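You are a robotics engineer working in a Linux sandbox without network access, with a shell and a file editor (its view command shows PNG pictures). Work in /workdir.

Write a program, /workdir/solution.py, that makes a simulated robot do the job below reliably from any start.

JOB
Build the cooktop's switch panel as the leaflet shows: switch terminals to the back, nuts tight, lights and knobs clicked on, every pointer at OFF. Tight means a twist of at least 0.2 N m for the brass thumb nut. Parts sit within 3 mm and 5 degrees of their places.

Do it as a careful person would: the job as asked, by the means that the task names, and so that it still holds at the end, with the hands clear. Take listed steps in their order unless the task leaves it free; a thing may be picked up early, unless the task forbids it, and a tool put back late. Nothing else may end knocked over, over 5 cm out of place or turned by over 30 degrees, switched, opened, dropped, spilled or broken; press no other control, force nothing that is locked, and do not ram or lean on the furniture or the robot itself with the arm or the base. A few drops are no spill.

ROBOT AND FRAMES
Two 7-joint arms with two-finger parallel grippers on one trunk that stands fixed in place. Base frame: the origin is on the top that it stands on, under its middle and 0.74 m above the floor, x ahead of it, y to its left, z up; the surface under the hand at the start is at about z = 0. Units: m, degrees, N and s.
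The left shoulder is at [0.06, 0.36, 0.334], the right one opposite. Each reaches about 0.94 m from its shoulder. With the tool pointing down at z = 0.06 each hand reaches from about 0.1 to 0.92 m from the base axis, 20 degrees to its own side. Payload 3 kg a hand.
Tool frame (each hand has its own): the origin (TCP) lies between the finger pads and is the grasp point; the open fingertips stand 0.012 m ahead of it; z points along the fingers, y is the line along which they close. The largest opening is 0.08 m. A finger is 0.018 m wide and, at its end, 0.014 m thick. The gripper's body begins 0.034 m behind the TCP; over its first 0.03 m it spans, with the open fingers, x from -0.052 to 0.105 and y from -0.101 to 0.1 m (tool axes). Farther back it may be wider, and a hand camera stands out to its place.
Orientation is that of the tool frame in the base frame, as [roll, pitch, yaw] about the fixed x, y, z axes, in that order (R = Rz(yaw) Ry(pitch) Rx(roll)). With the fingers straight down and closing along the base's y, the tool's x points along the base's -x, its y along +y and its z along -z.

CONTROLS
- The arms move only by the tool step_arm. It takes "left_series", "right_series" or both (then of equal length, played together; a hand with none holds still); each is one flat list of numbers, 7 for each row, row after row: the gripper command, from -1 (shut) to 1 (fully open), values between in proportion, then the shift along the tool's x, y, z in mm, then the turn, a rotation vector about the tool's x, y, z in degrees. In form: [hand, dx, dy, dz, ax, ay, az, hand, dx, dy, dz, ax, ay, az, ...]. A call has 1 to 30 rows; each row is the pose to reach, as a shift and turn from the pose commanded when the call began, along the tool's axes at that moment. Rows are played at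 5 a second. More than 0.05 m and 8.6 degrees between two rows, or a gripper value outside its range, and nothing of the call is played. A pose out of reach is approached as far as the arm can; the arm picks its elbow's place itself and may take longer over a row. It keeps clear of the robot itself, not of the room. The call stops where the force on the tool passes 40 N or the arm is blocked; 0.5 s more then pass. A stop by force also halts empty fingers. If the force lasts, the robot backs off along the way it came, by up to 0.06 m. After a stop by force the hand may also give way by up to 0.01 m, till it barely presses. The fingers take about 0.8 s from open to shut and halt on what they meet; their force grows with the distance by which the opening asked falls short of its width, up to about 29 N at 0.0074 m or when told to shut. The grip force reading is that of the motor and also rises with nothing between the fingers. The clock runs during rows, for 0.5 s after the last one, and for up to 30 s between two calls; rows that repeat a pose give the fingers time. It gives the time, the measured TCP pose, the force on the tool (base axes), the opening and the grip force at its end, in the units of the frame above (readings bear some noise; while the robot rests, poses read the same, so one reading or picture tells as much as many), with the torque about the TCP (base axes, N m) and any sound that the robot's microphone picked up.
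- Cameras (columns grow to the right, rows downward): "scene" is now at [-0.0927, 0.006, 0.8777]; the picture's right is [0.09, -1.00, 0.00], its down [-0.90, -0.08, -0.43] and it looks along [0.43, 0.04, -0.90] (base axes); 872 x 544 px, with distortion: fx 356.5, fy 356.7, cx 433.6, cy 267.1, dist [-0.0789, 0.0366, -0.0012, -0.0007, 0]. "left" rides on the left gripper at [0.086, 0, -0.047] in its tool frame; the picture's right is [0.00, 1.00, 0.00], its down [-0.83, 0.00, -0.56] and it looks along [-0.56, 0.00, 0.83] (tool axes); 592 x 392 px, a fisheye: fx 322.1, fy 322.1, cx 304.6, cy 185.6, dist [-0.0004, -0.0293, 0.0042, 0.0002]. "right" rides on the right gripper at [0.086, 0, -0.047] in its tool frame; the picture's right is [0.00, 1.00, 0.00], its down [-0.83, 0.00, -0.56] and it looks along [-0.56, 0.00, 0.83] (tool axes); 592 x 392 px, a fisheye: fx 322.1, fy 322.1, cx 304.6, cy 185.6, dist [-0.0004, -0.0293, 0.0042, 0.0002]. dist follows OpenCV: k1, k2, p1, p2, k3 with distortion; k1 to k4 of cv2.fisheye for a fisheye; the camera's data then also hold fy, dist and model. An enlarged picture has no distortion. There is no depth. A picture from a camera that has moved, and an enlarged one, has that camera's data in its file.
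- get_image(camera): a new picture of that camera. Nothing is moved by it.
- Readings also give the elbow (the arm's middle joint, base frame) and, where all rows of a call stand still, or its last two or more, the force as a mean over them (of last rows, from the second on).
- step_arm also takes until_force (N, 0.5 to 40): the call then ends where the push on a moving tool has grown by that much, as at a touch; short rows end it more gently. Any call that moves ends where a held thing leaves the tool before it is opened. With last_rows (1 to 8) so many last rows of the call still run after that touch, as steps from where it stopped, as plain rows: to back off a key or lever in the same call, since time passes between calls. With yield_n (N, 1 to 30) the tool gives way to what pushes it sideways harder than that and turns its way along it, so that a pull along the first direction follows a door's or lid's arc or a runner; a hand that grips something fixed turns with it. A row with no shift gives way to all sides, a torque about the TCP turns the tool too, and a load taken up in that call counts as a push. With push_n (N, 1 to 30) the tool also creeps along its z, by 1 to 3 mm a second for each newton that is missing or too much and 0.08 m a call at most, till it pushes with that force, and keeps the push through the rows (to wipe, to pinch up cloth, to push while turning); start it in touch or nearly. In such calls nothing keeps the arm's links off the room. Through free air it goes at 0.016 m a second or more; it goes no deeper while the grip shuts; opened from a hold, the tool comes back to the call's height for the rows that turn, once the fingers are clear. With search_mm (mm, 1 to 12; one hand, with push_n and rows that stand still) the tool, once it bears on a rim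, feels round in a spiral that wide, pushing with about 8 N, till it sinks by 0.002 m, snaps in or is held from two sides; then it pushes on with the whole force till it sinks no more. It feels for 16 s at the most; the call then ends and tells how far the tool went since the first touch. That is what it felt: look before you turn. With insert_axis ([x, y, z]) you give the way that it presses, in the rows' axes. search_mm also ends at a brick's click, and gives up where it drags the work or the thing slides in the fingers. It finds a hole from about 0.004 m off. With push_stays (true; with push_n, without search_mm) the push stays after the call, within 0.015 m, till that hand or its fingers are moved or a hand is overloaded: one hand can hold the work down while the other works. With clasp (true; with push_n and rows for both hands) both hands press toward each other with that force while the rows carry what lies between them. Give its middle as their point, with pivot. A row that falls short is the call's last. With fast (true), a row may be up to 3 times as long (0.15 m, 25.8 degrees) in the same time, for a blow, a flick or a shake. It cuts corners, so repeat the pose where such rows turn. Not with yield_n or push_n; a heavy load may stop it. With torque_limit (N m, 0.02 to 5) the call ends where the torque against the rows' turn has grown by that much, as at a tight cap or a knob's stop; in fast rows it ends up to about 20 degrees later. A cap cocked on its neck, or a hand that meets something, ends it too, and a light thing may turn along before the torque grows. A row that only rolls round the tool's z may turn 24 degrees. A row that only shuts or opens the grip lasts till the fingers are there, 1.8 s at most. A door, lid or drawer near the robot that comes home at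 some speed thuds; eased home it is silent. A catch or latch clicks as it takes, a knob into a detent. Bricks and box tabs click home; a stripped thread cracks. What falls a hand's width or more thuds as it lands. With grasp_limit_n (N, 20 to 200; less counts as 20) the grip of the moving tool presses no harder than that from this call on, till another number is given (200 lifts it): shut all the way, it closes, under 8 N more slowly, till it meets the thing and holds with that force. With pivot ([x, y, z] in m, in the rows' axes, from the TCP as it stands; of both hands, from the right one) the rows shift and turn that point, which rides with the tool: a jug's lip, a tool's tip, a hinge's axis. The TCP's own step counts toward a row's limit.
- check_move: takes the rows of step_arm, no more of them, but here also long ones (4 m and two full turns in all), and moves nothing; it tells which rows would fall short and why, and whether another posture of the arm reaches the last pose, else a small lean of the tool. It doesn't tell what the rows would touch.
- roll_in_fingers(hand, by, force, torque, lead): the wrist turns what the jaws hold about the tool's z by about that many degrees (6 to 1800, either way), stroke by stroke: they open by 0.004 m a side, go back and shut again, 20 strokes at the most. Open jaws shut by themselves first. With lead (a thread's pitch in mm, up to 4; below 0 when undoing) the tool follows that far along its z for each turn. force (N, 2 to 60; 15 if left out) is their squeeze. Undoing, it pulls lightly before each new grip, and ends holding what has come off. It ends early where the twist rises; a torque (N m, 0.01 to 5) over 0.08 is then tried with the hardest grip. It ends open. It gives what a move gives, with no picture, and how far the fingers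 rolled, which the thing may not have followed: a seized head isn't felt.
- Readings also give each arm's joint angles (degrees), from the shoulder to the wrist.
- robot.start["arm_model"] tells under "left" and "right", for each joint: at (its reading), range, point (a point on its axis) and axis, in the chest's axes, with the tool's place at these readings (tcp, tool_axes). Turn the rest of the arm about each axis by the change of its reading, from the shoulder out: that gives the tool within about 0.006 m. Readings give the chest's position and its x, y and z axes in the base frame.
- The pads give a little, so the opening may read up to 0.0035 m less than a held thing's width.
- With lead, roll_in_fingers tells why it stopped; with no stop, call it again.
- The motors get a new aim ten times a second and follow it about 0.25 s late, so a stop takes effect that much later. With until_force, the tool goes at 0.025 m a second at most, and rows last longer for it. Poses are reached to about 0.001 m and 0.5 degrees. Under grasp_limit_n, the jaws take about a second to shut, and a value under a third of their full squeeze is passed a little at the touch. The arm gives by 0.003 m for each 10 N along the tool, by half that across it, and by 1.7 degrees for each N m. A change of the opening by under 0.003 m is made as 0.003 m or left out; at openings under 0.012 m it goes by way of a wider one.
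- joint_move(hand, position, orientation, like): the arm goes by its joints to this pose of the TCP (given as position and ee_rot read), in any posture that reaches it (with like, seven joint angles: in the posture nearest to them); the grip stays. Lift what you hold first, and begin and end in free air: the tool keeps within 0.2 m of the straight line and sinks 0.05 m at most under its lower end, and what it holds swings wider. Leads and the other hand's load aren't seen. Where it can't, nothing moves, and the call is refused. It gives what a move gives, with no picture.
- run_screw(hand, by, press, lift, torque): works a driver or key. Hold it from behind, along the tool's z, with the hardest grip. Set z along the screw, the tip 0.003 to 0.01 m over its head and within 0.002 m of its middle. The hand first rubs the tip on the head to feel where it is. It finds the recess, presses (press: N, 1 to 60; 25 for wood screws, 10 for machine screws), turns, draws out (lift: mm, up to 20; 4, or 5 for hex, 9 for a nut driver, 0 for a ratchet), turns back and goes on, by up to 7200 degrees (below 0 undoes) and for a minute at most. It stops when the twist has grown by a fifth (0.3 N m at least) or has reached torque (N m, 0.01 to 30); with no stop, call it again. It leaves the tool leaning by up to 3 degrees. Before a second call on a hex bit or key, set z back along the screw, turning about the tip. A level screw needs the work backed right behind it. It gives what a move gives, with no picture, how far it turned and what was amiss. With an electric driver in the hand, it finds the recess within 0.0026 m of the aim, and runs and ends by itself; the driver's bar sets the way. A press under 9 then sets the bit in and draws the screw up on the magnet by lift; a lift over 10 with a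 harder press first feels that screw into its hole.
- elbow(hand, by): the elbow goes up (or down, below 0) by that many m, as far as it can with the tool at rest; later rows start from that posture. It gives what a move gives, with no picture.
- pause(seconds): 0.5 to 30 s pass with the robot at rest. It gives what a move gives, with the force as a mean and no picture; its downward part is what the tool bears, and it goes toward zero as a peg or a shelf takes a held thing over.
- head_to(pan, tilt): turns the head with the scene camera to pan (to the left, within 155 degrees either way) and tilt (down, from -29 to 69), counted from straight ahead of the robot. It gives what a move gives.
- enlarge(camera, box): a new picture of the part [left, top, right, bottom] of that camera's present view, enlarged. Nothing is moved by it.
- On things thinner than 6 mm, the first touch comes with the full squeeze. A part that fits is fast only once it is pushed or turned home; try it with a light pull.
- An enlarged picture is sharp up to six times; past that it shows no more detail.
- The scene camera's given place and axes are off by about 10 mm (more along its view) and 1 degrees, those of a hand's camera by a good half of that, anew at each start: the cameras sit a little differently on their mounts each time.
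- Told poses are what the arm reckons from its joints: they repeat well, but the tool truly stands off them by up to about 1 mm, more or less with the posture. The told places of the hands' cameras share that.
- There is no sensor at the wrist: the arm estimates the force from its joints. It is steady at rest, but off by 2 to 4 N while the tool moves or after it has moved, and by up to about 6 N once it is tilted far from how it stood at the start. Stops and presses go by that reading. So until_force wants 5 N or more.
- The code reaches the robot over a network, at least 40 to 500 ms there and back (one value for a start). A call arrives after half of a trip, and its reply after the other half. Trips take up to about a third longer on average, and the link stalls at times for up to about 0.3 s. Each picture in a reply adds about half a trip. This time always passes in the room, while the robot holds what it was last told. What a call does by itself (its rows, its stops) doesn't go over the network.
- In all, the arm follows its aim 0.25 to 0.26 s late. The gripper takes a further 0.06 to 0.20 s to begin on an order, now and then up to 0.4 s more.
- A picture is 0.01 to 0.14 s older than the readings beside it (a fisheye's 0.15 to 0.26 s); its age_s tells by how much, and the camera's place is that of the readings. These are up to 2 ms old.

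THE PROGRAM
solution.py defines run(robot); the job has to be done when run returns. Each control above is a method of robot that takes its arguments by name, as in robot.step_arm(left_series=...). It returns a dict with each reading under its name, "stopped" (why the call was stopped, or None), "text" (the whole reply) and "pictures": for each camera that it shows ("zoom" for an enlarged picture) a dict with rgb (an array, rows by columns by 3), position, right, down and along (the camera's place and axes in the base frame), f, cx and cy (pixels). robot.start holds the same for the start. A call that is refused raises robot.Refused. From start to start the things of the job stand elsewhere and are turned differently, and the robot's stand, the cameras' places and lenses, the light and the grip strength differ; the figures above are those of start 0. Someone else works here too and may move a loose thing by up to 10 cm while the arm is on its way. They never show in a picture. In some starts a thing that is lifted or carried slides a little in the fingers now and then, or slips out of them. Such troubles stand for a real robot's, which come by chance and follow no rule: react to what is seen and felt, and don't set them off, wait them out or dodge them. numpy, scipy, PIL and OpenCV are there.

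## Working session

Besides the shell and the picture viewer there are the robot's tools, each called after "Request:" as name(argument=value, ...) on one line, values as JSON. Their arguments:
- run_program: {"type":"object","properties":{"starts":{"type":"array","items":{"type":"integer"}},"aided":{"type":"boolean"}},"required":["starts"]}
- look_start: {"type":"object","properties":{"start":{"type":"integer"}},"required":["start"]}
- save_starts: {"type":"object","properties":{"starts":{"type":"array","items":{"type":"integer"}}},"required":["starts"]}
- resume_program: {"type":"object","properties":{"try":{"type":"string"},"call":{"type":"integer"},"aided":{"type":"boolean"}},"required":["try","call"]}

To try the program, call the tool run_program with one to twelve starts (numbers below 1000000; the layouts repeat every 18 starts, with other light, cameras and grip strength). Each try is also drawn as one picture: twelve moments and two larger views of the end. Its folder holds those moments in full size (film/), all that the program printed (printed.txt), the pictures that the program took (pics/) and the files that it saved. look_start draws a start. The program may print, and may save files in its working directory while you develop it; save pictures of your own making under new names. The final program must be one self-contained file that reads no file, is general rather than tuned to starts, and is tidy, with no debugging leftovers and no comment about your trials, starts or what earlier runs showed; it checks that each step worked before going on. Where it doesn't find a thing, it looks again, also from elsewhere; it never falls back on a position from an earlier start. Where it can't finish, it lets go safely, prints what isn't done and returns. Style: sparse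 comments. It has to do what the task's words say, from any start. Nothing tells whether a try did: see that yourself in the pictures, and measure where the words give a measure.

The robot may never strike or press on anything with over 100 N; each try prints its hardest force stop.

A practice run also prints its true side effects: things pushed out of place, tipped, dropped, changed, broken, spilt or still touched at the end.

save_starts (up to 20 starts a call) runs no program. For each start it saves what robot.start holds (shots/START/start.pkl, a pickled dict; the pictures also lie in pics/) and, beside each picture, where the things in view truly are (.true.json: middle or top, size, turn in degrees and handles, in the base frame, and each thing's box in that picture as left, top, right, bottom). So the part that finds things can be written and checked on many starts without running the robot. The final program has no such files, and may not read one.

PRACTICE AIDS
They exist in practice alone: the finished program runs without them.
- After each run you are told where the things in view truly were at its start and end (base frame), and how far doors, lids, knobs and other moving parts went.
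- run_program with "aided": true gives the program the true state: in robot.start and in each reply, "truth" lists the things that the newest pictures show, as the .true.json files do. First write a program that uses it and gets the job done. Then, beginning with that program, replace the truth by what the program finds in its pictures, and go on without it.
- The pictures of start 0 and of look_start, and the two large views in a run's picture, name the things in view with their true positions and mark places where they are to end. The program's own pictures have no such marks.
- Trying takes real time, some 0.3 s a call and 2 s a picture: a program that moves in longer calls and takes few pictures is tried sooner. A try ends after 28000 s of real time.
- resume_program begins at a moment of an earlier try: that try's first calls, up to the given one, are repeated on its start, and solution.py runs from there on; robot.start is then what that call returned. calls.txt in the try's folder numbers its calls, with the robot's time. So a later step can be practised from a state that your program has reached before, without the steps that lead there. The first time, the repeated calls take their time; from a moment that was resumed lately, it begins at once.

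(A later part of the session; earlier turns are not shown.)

```bash
cd /workdir/dev; sed -n 345,385p core.py; cat plan.py view.py
```

```text
        raise Refusal(f"no clear way for the {arm.side} arm")

    def swing(self, arm, goal, pose=None, depth=0):
        """One joint move, halved while it is refused or the tool would stray from the straight line."""
        way = arm.links(np.linspace(arm.joints, goal, 21))[0][:, 7]
        stray = norm(way - np.linspace(way[0], way[-1], 21), axis=1).max()
        pose = arm.tool(goal) if pose is None else pose
        reply = None
        if depth == 3 or (stray < 130 and way[:, 2].min() > way[[0, -1], 2].min() - 30):
            angles = Rotation.from_matrix(pose[:3, :3]).as_euler("xyz", degrees=True)
            try:
                reply = self.call("joint_move", hand=arm.side, position=(pose[:3, 3] / 1000).tolist(),
                                  orientation=angles.tolist(), like=goal.tolist())
            except Refusal:
                if depth == 3:
                    if self.glide(arm, pose, speed=80):
                        return
                    raise
        if reply is None:
            self.swing(arm, (arm.joints + goal) / 2, None, depth + 1)
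            return self.swing(arm, goal, pose, depth + 1)
        arm.aim = pose
        if reply["stopped"] or apart(arm.pose, pose)[0] > 4:
            arm.aim = arm.pose
            raise Trouble(f"the {arm.side} arm was stopped on its way: {reply['stopped']}")

    def travel(self, arm, goal, pose=None):
        arm.parking = None
        for attempt in range(3):
            routes = [self.route(arm, goal)]
            routes += [self.route(arm, goal) for _ in range(3) if len(routes[0]) > 1]
            try:
                for via in min(routes, key=lambda route: norm(np.diff([arm.joints, *route], axis=0), axis=1).sum()):
                    self.swing(arm, via, pose if via is goal else None)
                return
            except Refusal:
                if attempt == 2 or (attempt and len(routes) == 1):
                    raise

    def series(self, arm, poses):
        rows = np.array([np.r_[arm.opening / 40 - 1, untwist(inv(arm.aim) @ pose)] for pose in poses])
from parts import *


# ---------------------------------------------------------------- planning

PARKED = np.array([-75.0, -12, 0, 108, 0, 72, 0])
STOWED = np.array([-10.0, -62, 0, 132, 0, 120, 0])

# In the panel's frame: the work area, the wall and the neighbouring work places, the scrap tray.
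WORK_X, WORK_Y = (-270, 440), (-600, 480)
ROOM = np.vstack([lattice((495, 495), (-1500, 1500), (0, 900), 30)]
                 + [lattice(xs, ys, zs, 30) for ys in ((680, 1500), (-1500, -680))
                    for xs, zs in (((-300, 230), (60, 60)), ((230, 230), (0, 320)), ((230, 495), (320, 320)))])
TRAY = box((-75, 132), (525, 740), (0, 34))


class Way:
    """How an arm gets down to a pose: its posture and the other arm's to begin with, and the poses from there on."""

    def __init__(self, arm, cost, joints, beside, poses):
        self.arm, self.cost, self.joints, self.beside, self.poses = arm, cost, joints, beside, poses
        self.penalty = 15


def cheapest(ways):
    return min((way for way in ways if way), key=lambda way: way.cost, default=None)


class Planner(Motion):
    def __init__(self, robot):
        super().__init__(robot)
        self.parts, self.panel = [], None
        self.clutter = np.zeros((0, 3))
        self.scenery = []

    def furnish(self, panel, leaflet):
        sheet = leaflet @ SHEET
        self.walls = cKDTree(np.vstack([carry(panel, ROOM), carry(sheet, area((0, 303), (-210, 210), 0, 15))]))
        self.clutter = np.vstack([TRAY.moved(panel).cloud(), carry(sheet, area((-4, 220), (-216, 216), 6, 8)),
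                                  carry(panel, ROOM[(ROOM[:, 2] == 60) & (abs(ROOM[:, 1]) < 1000)])])
        self.scenery = [TRAY.moved(panel), box((-4, 303), (-214, 214), (-1, 3)).moved(sheet), drum(50, (0, 15)),
                        box((-30, 85), (-22, 22), (0, 120))]
        for arm in self.arms:
            self.scenery += [drum(78, (0, 150), *arm.shoulder[:2]), box((-160, 0), (-100, 100), (0, 90)).moved(
                shift(*arm.shoulder[:2]))]

    def cloud(self, without=None):
        return np.vstack([self.clutter] + [part.cloud for part in self.parts if part is not without])

    def parkings(self, arm, spot):
        """Rest postures for work at a spot, with the shoulder's housing turned aside from what is near."""
        def aside(towards):
            return float(np.clip(-arm.outward * heading(towards), -60, 75))

        to_panel, to_spot = self.panel.spot - arm.shoulder[:2], spot[:2] - arm.shoulder[:2]
        firsts = [arm.parking] if arm.parking is not None and len(self.other(arm).body) > len(BODY) else []
        firsts += [round(aside(to_panel), -1) if norm(to_panel) < 400 else PARKED[0]]
        firsts += [round(aside(to_spot), -1)] if norm(to_spot) < 300 else []
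        return [np.r_[first, PARKED[1], PARKED[0] - first, PARKED[3:]] for first in dict.fromkeys(firsts)]

    def make_room(self, way):
        """Parks the other arm; the working one backs off if it is in the way."""
        other = self.other(way.arm)
        if other.parking != way.beside[0]:
            try:
                self.travel(other, way.beside)
            except Refusal:
                self.travel(way.arm, STOWED)
                self.travel(other, way.beside)
            other.parking = way.beside[0]

    def enter(self, way):
        """Takes an arm to the start of its way; a way that fails is not offered again."""
        try:
            self.make_room(way)
            self.travel(way.arm, way.joints, way.poses[0])
            if len(way.poses) > 1 and not self.reachable(way.arm, way.poses[1:]):
                way.penalty += 200 * ("no clear posture" in self.verdict)
                raise Refusal(f"the {way.arm.side} arm would fall short")
        except Refusal:
            self.barred.append(way)
            raise

    def way_along(self, arm, poses, cost=0):
        for i, beside in enumerate(self.parkings(self.other(arm), poses[-1][:3, 3])):
            found = self.postures(arm, poses, beside)
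            if found:
                return Way(arm, found[0] + cost + 15 * i + 20 * (arm.parking is not None), found[1], beside, poses)
        return None

    def off_the_stand(self, poses):
        """Which poses keep the hand clear of the arms' feet and the pole."""
        hand, feet, poses = BODY[BODY[:, 0] == 7], BODY[BODY[:, 0] == 0], np.reshape(poses, (-1, 4, 4))
        at = hand[:, 1:4] @ poses[:, :3, :3].transpose(0, 2, 1) + poses[:, None, :3, 3]
        return np.all([gaps(at, hand[:, 5], arm.shoulder + feet[:, 1:4], feet[:, 5]) > 2 for arm in self.arms]
                      + [gaps(at, hand[:, 4], POLE[:, 1:4], POLE[:, 4]) > 12], 0)

    @staticmethod
    def hand_clear(poses, opening, cloud):
        low, high, margin = hand_boxes(opening)
        if hand_height(poses[-1], opening) < 0.7:
            return False
        cloud = cloud[norm(cloud[:, :2] - poses[-1][:2, 3], axis=1) < 220]
        for a, b in zip(poses[::-1], poses[-2::-1]):
            for pose in [a] + between(a, b, 4)[:-1]:
                points = carry(inv(pose), cloud)
                points = points[(abs(points - [26, 0, -44]) < [84, 107, 60]).all(1)][:, None]
                if (norm(np.maximum(np.maximum(low - points, points - high), 0), axis=2) < margin).any():
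                    return False
        return True

    def way_to(self, arm, tool, opening, cloud, rise=30):
        """From above, or slanting in where the robot's own body is in the way."""
        if norm(tool[:3, 3] - arm.shoulder) > 960:
            return None
        lift = max(TRAVEL_FLOOR + 8 - arm.lowest(tool), rise + 10)
        outward = min((tool[:2, 3] - c for c in [a.shoulder[:2] for a in self.arms] + [np.zeros(2)]), key=norm)
        options = [(0, rise, 0)]
        if norm(outward) < 260:
            options += [(70, rise, 15)] + ([(90, 12, 30)] if tool[2, 3] < 32 else [])
        for away, near, penalty in options:
            poses = [shift(*(outward / norm(outward) * away), lift) @ tool, shift(z=near) @ tool, tool]
            way = self.hand_clear(poses, opening, cloud) and self.way_along(arm, poses, penalty)
            if way:
                return way
        return None

    def detour(self, arm, start, end, radius):
        """The corners of a line across the bench that keeps off the things on it and within easy reach."""
        things = cKDTree(self.cloud()[:, :2])

        def corners(vias):
            return np.stack(np.broadcast_arrays(start, vias[..., :2], vias[..., 2:], end), -2)

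        def score(vias):
            legs = np.diff(corners(vias), axis=1)
            points = corners(vias)[:, :3, None] + np.linspace(0.03, 0.97, 16)[:, None] * legs[:, :, None]
            own, other = (norm(points - a.shoulder[:2], axis=-1) for a in (arm, self.other(arm)))
            awkward = ramp(abs(own - 540), 220, 270) + ramp(np.minimum(other - 50, norm(points, axis=-1)), 210, 150)
            risk = ramp(things.query(points)[0], radius + 30, radius - 10) + 2 * awkward
            return -(norm(legs, axis=2) * (1 + 6 * risk.mean(2))).sum(1)

        return corners(best_of(score, np.r_[2 * start + end, start + 2 * end] / 3, 220, 400)[0])

    def skim(self, arm, corners, end, yaw, floor):
        """Poses along a line, with the tool turning to its end pose, just clear of a floor and what stands on it."""
        lengths = np.r_[0, np.cumsum(norm(np.diff(corners, axis=0), axis=1) + 1e-6)]
        lean = untwist(inv(arm.aim) @ turn("z", -yaw) @ end) * [0, 0, 0, 1, 1, 1]
        shares = np.linspace(0, 1, int(max(lengths[-1] / 16, np.hypot(yaw, norm(lean)) / 6)) + 2)
        spots = np.stack([np.interp(shares * lengths[-1], lengths, c) for c in corners.T], 1)
        poses = [pose_of((*spot, 0), spin("z", share * yaw) @ (arm.aim @ twist(share * lean))[:3, :3])
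                 for spot, share in zip(spots, shares)]
        hand, cloud = arm.body[arm.body[:, 0] == 7], self.cloud()
        cloud, heights = cloud[cloud[:, 2] > floor], []
        for pose in poses:
            at = carry(pose, hand[:, 1:4])
            below = norm(at[:, None, :2] - cloud[:, :2], axis=2) < hand[:, 4:5] + 18
            heights.append((np.where(below, cloud[:, 2], floor).max(1) + hand[:, 4] + 8 - at[:, 2]).max())
        heights[0], heights[-1] = max(heights[0], arm.aim[2, 3]), max(heights[-1], end[2, 3])
        heights = (heights - lengths[-1] * abs(shares[:, None] - shares)).max(1)
        return [shift(z=height) @ pose for height, pose in zip(heights, poses)]

    def low_line(self, way, radius, floor):
        """Poses that take a load low and level to the lower part of its way; None if the arm cannot follow any."""
        arm, end = way.arm, way.poses[1]
        yaw = (heading(end[:3, 1]) - heading(arm.aim[:3, 1]) + 180) % 360 - 180
        ends = np.array([arm.aim[:2, 3], end[:2, 3]])
        for corners, yaw in itertools.product((self.detour(arm, *ends, radius), ends), (yaw, yaw - 360 * np.sign(yaw))):
            line = self.skim(arm, corners, end, yaw, floor)
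            probes = line[:-1:len(line) // 22 + 1] + line[-1:]
            if (max(pose[2, 3] for pose in line) < max(arm.aim[2, 3], way.poses[0][2, 3]) + 30
                    and self.hand_clear([line[-1], end], arm.gap, self.cloud())
                    and self.reachable(arm, probes + way.poses[1:] + way.poses[1::-1])):
                return line
        return None
from plan import *


# ---------------------------------------------------------------- pictures

class View:
    """A picture and the camera that took it; screens are solids in the way."""

    def __init__(self, picture, screens=()):
        self.rgb, self.screens, self.postures = picture["rgb"], list(screens), []
        self.size = np.array(self.rgb.shape[1::-1])
        self.focus = np.array([picture["f"], picture.get("fy", picture["f"])])
        self.centre = np.array([picture["cx"], picture["cy"]])
        self.model, self.dist = picture.get("model"), picture.get("dist")
        axes = Rotation.from_matrix(np.stack([picture[k] for k in ("right", "down", "along")], 1)).as_matrix()
        self.told = self.pose = pose_of(np.array(picture["position"]) * 1000, axes)
        self.smooth = cv2.GaussianBlur(self.rgb.astype(np.float32), (0, 0), 0.9)

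    def project(self, points, pose=None):
        p = carry(inv(self.pose if pose is None else pose), points)
        x = p[..., :2] / np.maximum(p[..., 2:], 1)
        if self.model == "fisheye":
            r = norm(x, axis=-1, keepdims=True) + 1e-9
            t = np.arctan(r)
            x = x / r * t * np.polyval([*self.dist[::-1], 1], t * t)
        elif self.model == "radial":
            x = x * np.polyval([self.dist[1], self.dist[0], 1], (x * x).sum(-1, keepdims=True))
        return x * self.focus + self.centre

    def shows(self, pixels, margin=2):
        return ((pixels > margin) & (pixels < self.size - 1 - margin)).all(-1)

    def hidden(self, points):
        return np.any([np.zeros(len(points))] + [s.hides(self.pose[:3, 3], points, 1) for s in self.screens], 0)

    def sample(self, image, points):
        """An image's values at a table of points; NaN outside it."""
        pixels = self.project(points).astype(np.float32)
        return cv2.remap(image, pixels, None, cv2.INTER_LINEAR, borderValue=np.nan)

    def silhouette(self, solids):
        mask = np.zeros(self.size[::-1], np.uint8)
        for points in (carry(inv(self.pose), solid.vertices()) for solid in solids):
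            ahead, behind = points[points[:, 2] > 20], points[points[:, 2] <= 20][:, None]
            cuts = ahead + (behind - ahead) * (ahead[:, 2:] - 20) / (ahead - behind)[..., 2:]
            if len(ahead):
                pixels = self.project(np.vstack([ahead, *cuts]), np.eye(4))
                cv2.fillConvexPoly(mask, cv2.convexHull(pixels.astype(np.int32)), 1)
        return cv2.dilate(mask, np.ones((9, 9))) > 0

    def explained(self, evidence, solids):
        """How much of the evidence at and next to some solids they cover."""
        covered = self.silhouette(solids)
        near = cv2.distanceTransform(np.uint8(~covered), cv2.DIST_L2, 3) < 0.4 * np.sqrt(covered.sum())
        return (evidence[covered].clip(0).sum() + 1) / (evidence[near].clip(0).sum() + 2)

    def colours(self):
        """How much each pixel is of each colour, judged against the bench's wood."""
        red, green, blue = np.log(self.smooth + 6).transpose(2, 0, 1)
        a, b = red - green, green - blue
        woody = (a > 0.12) & (a < 0.45) & (b > 0.3) & (b < 0.85)
        a0, b0 = (float(np.median(np.r_[c[woody], [usual] * 3000])) for c, usual in ((a, 0.27), (b, 0.55)))
        a, b = a - a0, b - b0
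        wood = ramp(np.hypot((a - 0.3 * b) / 0.12, b / 0.33), 1.3, 0.7)
        small = cv2.resize(np.dstack([wood * green, wood + 1e-4]), None, fx=0.1, fy=0.1, interpolation=cv2.INTER_AREA)
        small = cv2.GaussianBlur(small, (0, 0), 5)
        light = green - cv2.resize(small[..., 0] / small[..., 1], tuple(self.size))
        red = ramp(a - 0.45 * b, 0.15, 0.4)
        grey = ramp(b, -0.15, -0.35) * (1 - red)
        brass = ramp(b, 0.15, 0.42)
        dark = ramp(light, -0.35, -0.75)
        lamp = np.maximum(ramp(a - 0.45 * b, 0.4, 0.7), brass * ramp(a, 0.15, 0.3))
        return {"wood": wood, "solid": 1 - wood, "grey": grey * ramp(light, -1.1, -0.7), "red": red, "lamp": lamp,
                "brass": brass * ramp(a, 0.35, 0.2), "brown": ramp(a - 0.45 * b, 0.1, 0.22),
                "black": (0.5 + 0.5 * dark) * ramp(b, -0.1, -0.3) * (1 - red), "hole": np.maximum(dark, lamp)}

    def share(self, colour, points):
        return np.nan_to_num(self.sample(self.colours[colour], points[None])).mean()

    def tint(self, points):
        """The typical colour at points, as logarithms."""
        pixels = np.clip(self.project(points), 0, self.size - 1).astype(int)
        return np.log(np.median(self.smooth[pixels[:, 1], pixels[:, 0]], 0) + 6)

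    def likeness(self, kind, places, z):
        """How well places (x, y, yaw) of a kind of part match the picture."""
        axes, origins = spin("z", places[:, 2]).transpose(0, 2, 1), raised(places, z)[:, None]
        score = 1
        for colour, weight, points in kind.looks:
            points = points @ axes + origins
            if colour == "bench":
                top = points + [0, 0, min(kind.height, 24)]
                values = np.fmax(self.sample(self.colours["wood"], points), self.sample(self.colours["wood"], top))
            else:
                values = self.sample(self.colours[colour], points)
            seen = np.maximum(np.isfinite(values).sum(1), 0.6 * values.shape[1])
            score = score * (0.02 + 0.98 * np.nansum(values, 1) / seen) ** weight
        return score

    def find(self, kind, xs, ys, z=0.0):
        """The likely poses of a kind of part within a part of the bench, with their scores."""
        colour, _, key = kind.looks[0]
        middle = key.mean(0)
        radius = norm(key - middle, axis=1).max() + 2
        grid = np.stack(np.meshgrid(np.arange(*xs, 2.0), np.arange(*ys, 2.0), [z + middle[2]]), -1)[:, :, 0]
        plan = np.nan_to_num(self.sample(self.colours[colour], grid))
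        blobs = cv2.GaussianBlur(plan, (0, 0), radius / 3.2) - cv2.GaussianBlur(plan, (0, 0), radius)
        peaks = (blobs > 0.05) & (blobs == cv2.dilate(blobs, np.ones((7, 7))))
        found = []
        for peak in grid[peaks][np.argsort(-blobs[peaks])[:25]]:
            def places(trials):
                return np.c_[trials[:, :2] - (spin("z", trials[:, 2]) @ middle)[:, :2], trials[:, 2]]

            best, score = best_of(lambda trials: self.likeness(kind, places(trials), z), raised(peak[None], 0)[0],
                                  (radius / 3 + 1, radius / 3 + 1, 180), enough=0.08)
            x, y, yaw = places(best[None])[0]
            if not self.hidden(peak[None])[0]:
                found.append((score, shift(x, y, z) @ turn("z", yaw)))
        return sorted(found, key=lambda hit: -hit[0])

    def outline(self, kind, pose):
        """The visible edges of a part: points in its frame, their pixels, normals and pixels per mm."""
        eye = carry(inv(pose), self.pose[:3, 3])
        points, ways = (np.vstack(e) for e in zip(*(solid.edges(eye) for solid in kind.solids)))
        world = carry(pose, points)
        pixels = self.project(world)
        along = self.project(carry(pose, points + 0.1 * ways)) - pixels
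        seen = self.shows(pixels, 6) & ~self.hidden(world)
        for solid in kind.solids:
            seen &= ~solid.hides(eye, points)
        normals = along[:, ::-1] * [1, -1] / (norm(along, axis=1)[:, None] + 1e-9)
        scale = self.focus[0] / carry(inv(self.pose), world)[:, 2]
        return points[seen], pixels[seen], normals[seen], scale[seen]

    def contrast(self, pixels, normals, steps, count):
        """The strength of an edge at so many steps to each side of each pixel."""
        across = np.arange(-count - 2, count + 3)[:, None] * (normals * steps[:, None])[:, None]
        values = cv2.remap(self.smooth, (pixels[:, None] + across).astype(np.float32), None, cv2.INTER_LINEAR,
                           borderMode=cv2.BORDER_REPLICATE)
        change = values[:, 4:] - values[:, :-4]
        return norm(change - 0.6 * change.mean(2, keepdims=True), axis=2)

    def trace(self, kind, pose, reach=0.6):
        """The picture's edges next to a part's: its points, the pixels found, normals, weights and share found."""
        points, pixels, normals, scale = self.outline(kind, pose)
        if len(points) < 12:
            return points, pixels, normals, 0 * scale, 0.0
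        steps = np.maximum(scale * reach / 6, 0.4)
        strength = self.contrast(pixels, normals, steps, 6)
        peak, top = strength.argmax(1), strength.max(1)
        mass = np.maximum(strength - 0.6 * top[:, None], 0) * (abs(np.arange(13) - peak[:, None]) < 4) + 1e-9
        offsets = mass @ np.arange(-6, 7) / mass.sum(1)
        good = (abs(peak - 6) < 6) & (top > 4)
        found = pixels + (offsets * steps)[:, None] * normals
        return points, found, normals, good / (steps * 6), np.mean(good & (abs(offsets) < 3.5))

    def misfit(self, traced, pose, camera=None):
        points, found, normals, weights, _ = traced
        return ((self.project(carry(pose, points), camera) - found) * normals).sum(1) * weights

    def profiles(self, kind, pose, nudged, spread):
        """A function that tells how much edge the outline meets after small moves; nudged: the poses after 0.01."""
        points, pixels, normals, scale = self.outline(kind, pose)
        if len(points) < 12:
            return lambda trials: np.zeros((len(trials), 1))
        rates = np.array([((self.project(carry(p, points)) - pixels) * normals).sum(1) * 100 for p in nudged])
        steps = np.maximum(scale * 0.12, 0.5)
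        count = int(min(np.max(abs(rates).sum(0) * spread / steps), 150)) + 8
        strength = self.contrast(pixels, normals, steps, count)
        strength = cv2.GaussianBlur(strength / (strength + 12), (0, 1), 1 + count / 20)
        return lambda trials: strength[np.arange(len(points)),
                                       np.clip(np.round(trials @ rates / steps).astype(int) + count, 0, 2 * count)]


def fit(views, kind, pose, freedom, frame=None):
    """Moves a pose, within a twist about frame, till the part's edges match; gives the share that do."""
    freedom = np.array(freedom, float)
    frame = pose if frame is None else frame

    def moved(v):
        return frame @ twist(v * freedom) @ inv(frame) @ pose

    def misfit(v):
        return np.concatenate([0.3 * v] + [view.misfit(traced, moved(v)) for view, traced in zip(views, traces)])

    v = np.zeros(6)
    for spread in (1, 0.3):
        profiles = [view.profiles(kind, moved(v), [moved(v + 0.01 * e) for e in np.eye(6)], spread) for view in views]
        v = v + best_of(lambda trials: sum(profile(trials).mean(1) for profile in profiles), np.zeros(6),
                        spread * (freedom > 0), 2500)[0]
    for _ in range(2):
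        traces = [view.trace(kind, moved(v)) for view in views]
        v = least_squares(misfit, v, loss="cauchy", f_scale=0.3).x
    return moved(v), np.mean([view.trace(kind, moved(v))[4] for view in views])
```

```bash
cd /workdir/dev; cat job.py
```

```text
from sight import *


# ---------------------------------------------------------------- assembly

class Step:
    """A part's seat in the panel's frame.

    Heights over the seat: rise, where the part is still clear; stop, where the hand lets go, within slack.
    """

    def __init__(self, name, seat, rise, stop, slack):
        self.name, self.kind, self.seat = name, KINDS[name], shift(*seat)
        self.rise, self.stop, self.slack = rise, stop, slack

    def __str__(self):
        return f"the {self.name} at {self.seat[1, 3]:+.0f} mm"


STEPS = ([Step(f"{colour} switch", (0, y, 15.1), 14, 0, 2) for colour, y in zip(["brown", "white"] * 2, SEATS)]
         + [Step("plate", (0, 0, 41.7), 29, 0, 1.5)]
         + [Step("nut", (0, y, 44.7), 17, 6, 2.5) for y in POSTS]
         + [Step(f"{colour} light", (17, y, 44.7), 18, 8.5, 2) for colour, y in LAMPS.items()]
         + [Step("ring", (0, y, 44.7), 26, 0, 1.3) for y in SEATS]
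         + [Step("knob", (0, y, 54), 17, 1.3, 3) for y in SEATS])
RUN_DOWN = 2200  # the turn that takes a nut from the start of its thread to the plate
TORQUE = 0.28


class Load:
    """A part in a hand: held is its pose in the tool's frame; staging, if any, where it is to be put down."""

    def __init__(self, arm, part, grasp):
        self.arm, self.part, self.grasp, self.held = arm, part, grasp, grasp.held.copy()
        self.gap = self.seen = self.support = self.staging = None
        self.failures = 0

    def __enter__(self):
        self.before = self.arm.body
        self.arm.bear(carry(self.held, self.part.kind.cloud[::5]))

    def __exit__(self, *_):
        self.arm.body = self.before

    def gone(self):
        return self.arm.gap < 2 or abs(self.arm.gap - self.gap) > (3 if self.staging is None else 6)

    def attitude(self):
        """The cost and the pose at the origin in which the hand best leaves the part on the bench."""
        kind = self.part.kind
        if not self.part.stray and kind is not LIGHT:
            return 0, np.eye(4)
        options = []
        for lean in range(-40, 60, 5):
            tool = DOWN @ turn("y", lean)
            pose = tool @ self.held
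            height = -carry(pose, kind.cloud)[:, 2].min()
            fall = max(1 - height - hand_height(tool, self.grasp.width + 7), 0)
            options.append((4 * kind.unrest(pose) + 12 * fall + abs(lean), shift(*-pose[:2, 3], height + fall) @ pose))
        return min(options, key=lambda option: option[0])


class Job(Sight):
    def __init__(self, robot):
        super().__init__(robot)
        self.load = self.placed = None
        self.lost, self.doubts = {}, []

    def seat(self, arm, step):
        return self.panels.get(arm.side, self.panel.pose) @ step.seat

    # Choosing

    def way_to_seat(self, load, step, cloud):
        ways = []
        with load:
            for yaw in FINE_YAW if load.part.kind is LYING_LIGHT else ANY_YAW if step.kind.symmetric else [0]:
                goal = self.seat(load.arm, step) @ shift(z=step.stop) @ turn("z", yaw)
                tool = goal @ inv(load.held @ load.part.kind.body)
                ways.append(self.way_to(load.arm, tool, load.grasp.width + 7, cloud, step.rise - step.stop))
        return cheapest(ways)

    def pickups(self, part, fitting, bound):
        """Loads and the ways to them, as long as their cost can be under a bound."""
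        clouds = {True: self.cloud(part), False: self.cloud()}
        grasps = [grasp for grasp in part.grasps() if grasp.fits >= fitting]
        grasps = itertools.compress(grasps, self.off_the_stand([part.pose @ grasp.pose for grasp in grasps]))
        grasps = [(grasp.cost + (not fitting) * Load(None, part, grasp).attitude()[0], grasp) for grasp in grasps]
        for cost, grasp in sorted(grasps, key=lambda entry: entry[0]):
            for arm in self.arms if cost < bound() else ():
                way = self.way_to(arm, part.pose @ grasp.pose, grasp.opening, clouds[grasp.fits])
                if way:
                    way.cost += cost
                    yield Load(arm, part, grasp), way

    def direct(self, parts, step):
        """The easiest way to take one of the parts straight to its seat: cost, load and way to it."""
        best, seats = (np.inf, None, None), {}
        for part in parts:
            for load, way in self.pickups(part, True, lambda: best[0]):
                if way.cost < best[0]:
                    key = (load.arm, part.kind, None if part.kind.symmetric else load.grasp)
                    if key not in seats:
                        seats[key] = self.way_to_seat(load, step, self.cloud(part))
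                    if seats[key] and way.cost + seats[key].cost < best[0]:
                        best = (way.cost + seats[key].cost, load, way)
        return best

    def free_spots(self, part):
        """Spots of the open bench, the handiest first."""
        spots = carry(self.panel.pose, area((-200, 200), (-500, 400), 0, 40))
        room = cKDTree(self.cloud(part)[:, :2]).query(spots[:, :2])[0] - norm(part.kind.half)
        reach = np.array([norm(spots[:, :2] - arm.shoulder[:2], axis=1) for arm in self.arms])
        cost = (0.3 * norm(spots[:, :2] - part.spot, axis=1) + 0.2 * norm(spots[:, :2] - self.panel.spot, axis=1)
                + abs(reach - 470).min(0) + 2 * np.maximum(100 - room, 0))
        usable = (room > 30) & (reach.min(0) > 220) & (norm(spots, axis=1) > 200)
        return spots[usable][np.argsort(cost[usable])][:30]

    def way_to_bench(self, load, pose):
        with load:
            return self.way_to(load.arm, pose @ inv(load.held), load.grasp.width + 7, self.cloud(load.part))

    def stagings(self, load):
        """Poses in which the load can be put down, and the ways there."""
        attitude = load.attitude()[1]
        for spot in self.free_spots(load.part):
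            poses = [shift(*spot) @ turn("z", yaw) @ attitude for yaw in range(0, 360, 45)]
            ways = [(pose, way) for pose in poses for way in [self.way_to_bench(load, pose)] if way]
            yield from sorted(ways, key=lambda entry: entry[1].cost)[:4]

    def indirect(self, parts, step):
        """A load that is to be put down on the open bench to be grasped anew, and the way to it."""
        pickups = []
        for part in parts:
            for pickup in self.pickups(part, False, lambda: min([way.cost for _, way in pickups] + [np.inf]) + 25):
                pickups.append(pickup)
        for load, way in sorted(pickups, key=lambda pickup: pickup[1].cost)[:8]:
            costs = []
            for pose, down in itertools.islice(self.stagings(load), 12):
                again = load.part.stray or load.part.kind is LIGHT
                onward = 0 if again else self.direct([Part(load.part.kind, pose)], step)[0]
                costs.append((onward + down.cost + 4 * len(costs), pose))
            cost, load.staging = min(costs, key=lambda entry: entry[0], default=(np.inf, None))
            if cost < np.inf:
                return load, way
        return None, None

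    # Handling

    def look_again(self, load, way):
        """Looks at a part from above it; gives the way's poses as they follow from that."""
        arm, part, grasp = load.arm, load.part, load.grasp
        name, expected, radius = part.name, part.pose, 130 if part.kind is PLATE else 80
        self.grip(arm, 80)
        if part not in self.note(self.look(arm, expected[:3, 3], (radius, radius, 15)), part.spot, radius + 40):
            self.lose(part, expected)
            raise Trouble(f"the {name} is not where it was")
        tool = part.pose @ grasp.pose
        if part.name != name or max(apart(way.poses[-1], tool)) > 12:
            raise Trouble(f"the {name} lies otherwise than thought")
        poses = [shift(*(pose - way.poses[-1])[:3, 3]) @ tool for pose in way.poses]
        if not (self.hand_clear(poses, grasp.opening, self.cloud(part)) and self.reachable(arm, poses[1:])):
            if max(apart(way.poses[-1], tool)) < 2:
                self.barred.append(way)
            raise Trouble(f"the way to the {name} is not clear")
        return poses

    def pick(self, load, way):
        arm, part, grasp = load.arm, load.part, load.grasp
        self.prepare(arm, part)
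        self.enter(way)
        poses = way.poses if part.stray else self.look_again(load, way)
        self.grip(arm, grasp.opening)
        arm.retreat = poses[1::-1]
        if self.glide(arm, poses[1]):
            self.glide(arm, poses[2], speed=25, until_force=10)
        if apart(arm.pose, poses[2])[0] < 3:
            self.grip(arm, 0)
        if not (2 < arm.gap < grasp.opening - 2 if load.staging is not None else abs(arm.gap + 1 - grasp.width) < 2.5):
            self.grip(arm, grasp.opening)
            self.barred.append(way)
            if part.stray:
                self.lose(part, part.pose)
            raise Trouble(f"the fingers did not get hold of the {part.name}")
        load.held[[0, 2], 3] = (inv(arm.pose) @ part.pose)[[0, 2], 3]
        self.load, load.gap = load, arm.gap
        self.parts.remove(part)
        if part.kind is PLATE and not part.stray and part.pose[2, 3] > 8:
            self.parts.append(Part(REST, shift(z=-16) @ part.pose, fixed=True))
        load.__enter__()
        if load.staging is None:
            view = self.see_load()
            pose, load.support = fit([view], part.kind, part.pose, (3, 1, 2, 1, 2, 1), arm.pose @ shift(z=8.4))
            load.seen = inv(arm.pose) @ pose
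            self.report(locals())
        self.glide(arm, shift(z=12) @ arm.aim, speed=40)

    def lose(self, part, pose):
        self.parts = [other for other in self.parts if other is not part]
        self.lost[part.name] = pose @ part.kind.body

    def feel(self):
        load = self.load
        if load.gone():
            raise Trouble(f"the {load.part.name} slipped out of the fingers")

    def see_load(self):
        arm, kind = self.load.arm, self.load.part.kind
        radius = min(norm(kind.half) + 12, 110)
        return self.look(arm, carry(arm.pose @ self.load.held, kind.centre), (radius, radius, min(radius, 30)))

    def check_load(self):
        """Measures how the part has slid down in the fingers since the last look."""
        self.feel()
        load, tool, view = self.load, self.load.arm.pose, self.see_load()
        pinch = shift(*carry(tool, (0, 0, 8.4))) @ turn("z", heading(tool[:3, 1]) - 90)
        freedoms = [(0.6, 0.6, 0.6, 0, 0, 0), (1, 0.6, 10, 0, 0, 0), (3, 0.6, 10, 0, 20, 0)]
        fits = [fit([view], load.part.kind, tool @ load.seen, freedom, pinch) for freedom in freedoms]
        handicaps = (0, 0.06, 0.1 if load.part.kind is PLATE else 0.35)
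        pose, support = fits[np.argmax(np.subtract([support for _, support in fits], handicaps))]
        slide = twist(untwist(inv(tool) @ pose @ inv(load.seen)) * [1, 0, 1, 1, 1, 1])
        self.report(locals())
        if support < 0.5 * load.support:
            load.part.stray = True
            raise Trouble(f"the {load.part.name} sits askew in the fingers")
        length, angle = apart(load.held, slide @ load.held)
        if max(length, angle) > 1:
            load.held, load.seen = slide @ load.held, slide @ load.seen
        if angle > 5:
            raise Trouble(f"the {load.part.name} has turned in the fingers")

    def report(self, a): pass

    def bring(self, way):
        """Carries the load to the way: low and level if the arm can, so that it cannot fall far."""
        arm, other = way.arm, self.other(way.arm)
        self.feel()
        if other.parking != way.beside[0]:
            self.withdraw(arm)
            self.make_room(way)
        known = [part.name for part in [*self.parts, self.load.part]]
        unknown = [KINDS[name].height for name, count in NEEDED.items() if known.count(name) < count]
        floor = max([0 if HOLDER.name in known else HOLDER.height, *unknown])
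        line = self.low_line(way, min(norm(self.load.part.kind.half), 35), floor)
        if line:
            arm.retreat = []
            if not self.glide(arm, *line, speed=120):
                self.barred.append(way)
                raise Trouble(f"the {arm.side} arm was stopped on its way")
        else:
            self.withdraw(arm)
            self.enter(way)
        arm.retreat = way.poses[1::-1]

    def release(self):
        arm = self.load.arm
        self.grip(arm, max(self.load.grasp.width, self.load.gap + 1) + 8)
        arm.bear([])
        self.load = None
        self.withdraw(arm)

    def set_down(self):
        load, part = self.load, self.load.part
        pose = load.staging
        way = pose is not None and self.way_to_bench(load, pose)
        if not way:
            pose, way = next(self.stagings(load), (None, None))
        if not way:
            raise Trouble(f"there is no room to put the {part.name} down")
        self.bring(way)
        self.glide(load.arm, way.poses[1], shift(z=12) @ way.poses[2], speed=60)
        self.glide(load.arm, shift(z=-3) @ way.poses[2], speed=15, until_force=5)
        self.feel()
        if part.stray or part.kind is LIGHT:
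            self.lose(part, pose)
        else:
            part.pose = shift(*pose[:3, 3]) if part.kind.symmetric else pose
            self.parts.append(part)
        self.release()

    def lower(self, step, goal):
        """Feeds the part in, feeling for the seat if it stops short."""
        load, arm = self.load, self.load.arm

        def short():
            return not self.snapped and (arm.pose @ load.held)[2, 3] - goal[2, 3] > step.slack

        tool = goal @ inv(load.held)
        if not self.glide(arm, shift(z=step.rise - step.stop) @ tool, speed=60):
            raise Trouble(f"the hand did not get over the seat of {step}")
        self.glide(arm, shift(z=0 if step.kind is LIGHT else -1.5) @ tool, speed=12, until_force=6)
        for _ in range(2):
            if short():
                self.press(arm, 8, search_mm=4, insert_axis=(-arm.aim[2, :3]).tolist())
        self.feel()
        if short():
            raise Trouble(f"{step} did not go in")

    def twist_home(self, arm):
        """Turns a nut with the hardest grip till the pads slip; True if it took the torque."""
        for _ in range(3):
            self.glide(arm, arm.aim @ turn("z", -45))
            end = arm.aim @ turn("z", 45)
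            self.grip(arm, 0)
            tight = not self.glide(arm, end, speed=25, torque_limit=TORQUE) and "torque" in self.stopped
            self.glide(arm, end, speed=60, torque_limit=2 * TORQUE)
            self.grip(arm, 38)
            if tight:
                return True
        return False

    def roll(self, arm, angle, **options):
        """Rolls the nut in the fingers; gives how far."""
        reply = self.call("roll_in_fingers", hand=arm.side, by=angle, **options)
        arm.aim, arm.opening = arm.pose, arm.gap
        return abs(reply.get("fingers rolled") or 0)

    def tighten(self, step):
        """Runs the nut down and makes it tight; one that jams early or never bites is undone again."""
        load, arm = self.load, self.load.arm
        rolled, felt = 0, False
        for _ in range(9):
            height = max(step.stop - rolled / 360, 0) + load.grasp.pose[2, 3]
            self.grip(arm, 38)
            self.glide(arm, pose_of(carry(self.seat(arm, step), (0, 0, height)), arm.aim[:3, :3]), speed=15)
            if (felt or rolled >= RUN_DOWN) and self.twist_home(arm):
                if rolled > 0.7 * RUN_DOWN:
                    return
                break
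            rolled += self.roll(arm, min(max(RUN_DOWN - rolled, 360), 1800), lead=1, torque=0.15)
            felt = bool(self.stopped)
        rolled = min(rolled, RUN_DOWN) + 360
        for _ in range(4):
            rolled -= self.roll(arm, -min(max(rolled, 30), 1800), lead=-1, force=40)
            if rolled < 30 or arm.gap < load.gap + 2:
                break
        self.grip(arm, 0)
        load.part.stray = True
        raise Trouble(f"{step} did not get tight")

    def push_home(self, arm):
        self.press(arm, 30, rows=10)
        if not self.snapped:
            self.glide(arm, shift(z=-4) @ arm.aim, speed=5, until_force=8)
            self.glide(arm, shift(z=-12) @ arm.aim, speed=5, until_force=34)

    def place(self, step):
        load, arm = self.load, self.load.arm
        way = self.way_to_seat(load, step, self.cloud())
        load.failures += 1 if way else 2
        if not way:
            raise Trouble(f"the {arm.side} arm does not get to the seat of {step}")
        self.bring(way)
        goal, self.snapped = way.poses[-1] @ load.held, False
        self.check_load()
        self.lower(step, goal)
        if step.kind is NUT:
            self.tighten(step)
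        if step.kind is KNOB:
            self.push_home(arm)
        self.placed = Part(step.kind, self.panel.pose @ step.seat, load.part.colour, fixed=True)
        self.parts.append(self.placed)
        self.release()

    def click(self, step):
        """Presses the placed part home with shut fingers."""
        cloud, touch = self.cloud(self.placed), shift(z=step.kind.height + 12) @ DOWN
        way = cheapest(self.way_to(arm, self.seat(arm, step) @ turn("z", yaw) @ touch, 0, cloud, 16)
                       for arm in self.arms if arm.side in self.panels for yaw in ANY_YAW)
        if not way:
            raise Trouble(f"no hand gets to {step}")
        self.enter(way)
        self.barred.append(way)
        self.grip(way.arm, 0)
        way.arm.retreat = way.poses[1::-1]
        self.glide(way.arm, way.poses[1])
        self.glide(way.arm, way.poses[2], speed=15, until_force=5)
        self.push_home(way.arm)
        self.withdraw(way.arm)

    def confirm(self, step):
        """Checks by eye that the placed part sits in its seat."""
        part, kind = self.placed, step.kind
        arm = min(self.arms, key=lambda arm: norm(arm.pose[:2, 3] - part.spot))
        seat = self.seat(arm, step)

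        def seated(pose):
            off = inv(seat) @ pose
            return norm(off[:3, 3]) < 2.8 and (tilt(off) < 8 if kind.symmetric else apart(seat, pose)[1] < 4.5)

        self.grip(arm, 80)
        radius = min(norm(kind.half) + 12, 130)
        with contextlib.suppress(Trouble):
            view = self.look(arm, carry(seat, kind.centre), (radius, radius, 20))
            view.screens += [solid for other in self.parts if other.fixed and other not in (part, self.panel)
                             for solid in other.solids if solid.vertices()[:, 2].max() > seat[2, 3] + 5]
            pose, support = fit([view], kind, seat, leeway(kind, 2.5, 5))
            self.report(locals())
            if support > 0.4 and seated(pose):
                return
        self.parts.remove(part)
        found = self.examine(step.name, carry(seat, kind.centre), seat)
        if seated(found.pose) if found else kind is NUT or self.snapped:
            self.parts = [other for other in self.parts if other is not found] + [part]
            return
        self.placed, self.lost[step.name] = None, seat
        raise Trouble(f"{step} does not sit right")

    def recover(self):
        """Gets the hands clear after a mishap."""
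        load = self.load
        if load and load.gone():
            self.lose(load.part, load.arm.pose @ load.held)
            self.release()
        for arm in self.arms:
            self.withdraw(arm)

    @contextlib.contextmanager
    def retrying(self):
        try:
            yield
        except Trouble as trouble:
            print(f"Trying again: {trouble}.")
            with contextlib.suppress(Trouble):
                self.recover()

    def take(self, step):
        def loose():
            return [part for part in self.parts if part.name == step.name and not part.fixed]

        if not loose() or (step.name in self.lost and self.count(step.name) < NEEDED[step.name]):
            self.search(step.name, self.lost.pop(step.name, None))
        self.lost.pop(step.name, None)
        if not loose():
            raise LookupError(f"no {step.name} was found")
        strays = [part for part in loose() if part.stray]
        _, load, way = self.direct([] if strays else loose(), step)
        if not load:
            load, way = self.indirect(strays or loose(), step)
        if not load:
            self.barred = []
            for part in strays or loose():
                self.lose(part, part.pose)
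            raise Trouble(f"no way was found to take the {step.name}")
        self.pick(load, way)

    def do(self, step):
        self.barred, self.placed, presses = [], None, 0
        for _ in range(40):
            load = self.load
            with self.retrying():
                if self.placed and step.kind in (LIGHT, KNOB) and not self.snapped and presses < 3:
                    presses += 1
                    self.click(step)
                elif self.placed:
                    self.confirm(step)
                    if step.kind in (LIGHT, KNOB) and not self.snapped:
                        self.doubts.append(f"{step} was not heard to click")
                    return
                elif not load:
                    presses = 0
                    self.take(step)
                elif load.staging is not None or load.part.stray or load.failures > 1:
                    self.set_down()
                else:
                    self.place(step)
        raise LookupError(f"{step} could not be fitted")

    def fetch_early(self, part):
        """Moves a part to the open bench if it would be hard to get at once the panel is built up."""
        index = max(i for i, step in enumerate(STEPS) if step.name == part.name)
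        self.parts += [Part(step.kind, self.panel.pose @ step.seat, fixed=True) for step in STEPS[:index]]
        easy = self.direct([part], STEPS[index])[1]
        del self.parts[-index:]
        for _ in range(4):
            with self.retrying():
                if not (easy or self.load) and part in self.parts:
                    load, way = self.indirect([part], STEPS[index])
                    if load:
                        self.pick(load, way)
                if self.load:
                    self.set_down()
                return

    def begin(self):
        unseen = self.orient()
        self.sweep(unseen[unseen[:, 0] > 90], 8)
        for part in [part for part in self.parts if part.name in NEEDED and part.kind not in (SWITCH, PLATE)]:
            if norm(self.panel.cloud[:, :2] - part.spot, axis=1).min() < 110:
                self.fetch_early(part)

    def finish(self):
        """Puts down what is still held, and takes the hands clear."""
        for action in (self.recover, self.set_down, self.release, self.stow):
            with contextlib.suppress(Trouble):
                if self.load or action in (self.recover, self.stow):
                    action()


def run(robot):
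    job, left = Job(robot), list(STEPS)
    try:
        job.begin()
        while left:
            job.do(left[0])
            left.pop(0)
    except (Trouble, LookupError) as trouble:
        print(f"Giving up: {trouble}.")
    job.finish()
    for doubt in job.doubts:
        print(f"Not sure: {doubt}.")
    print("Not done: " + ", ".join(map(str, left)) + "." if left else "The switch panel is built.")
```

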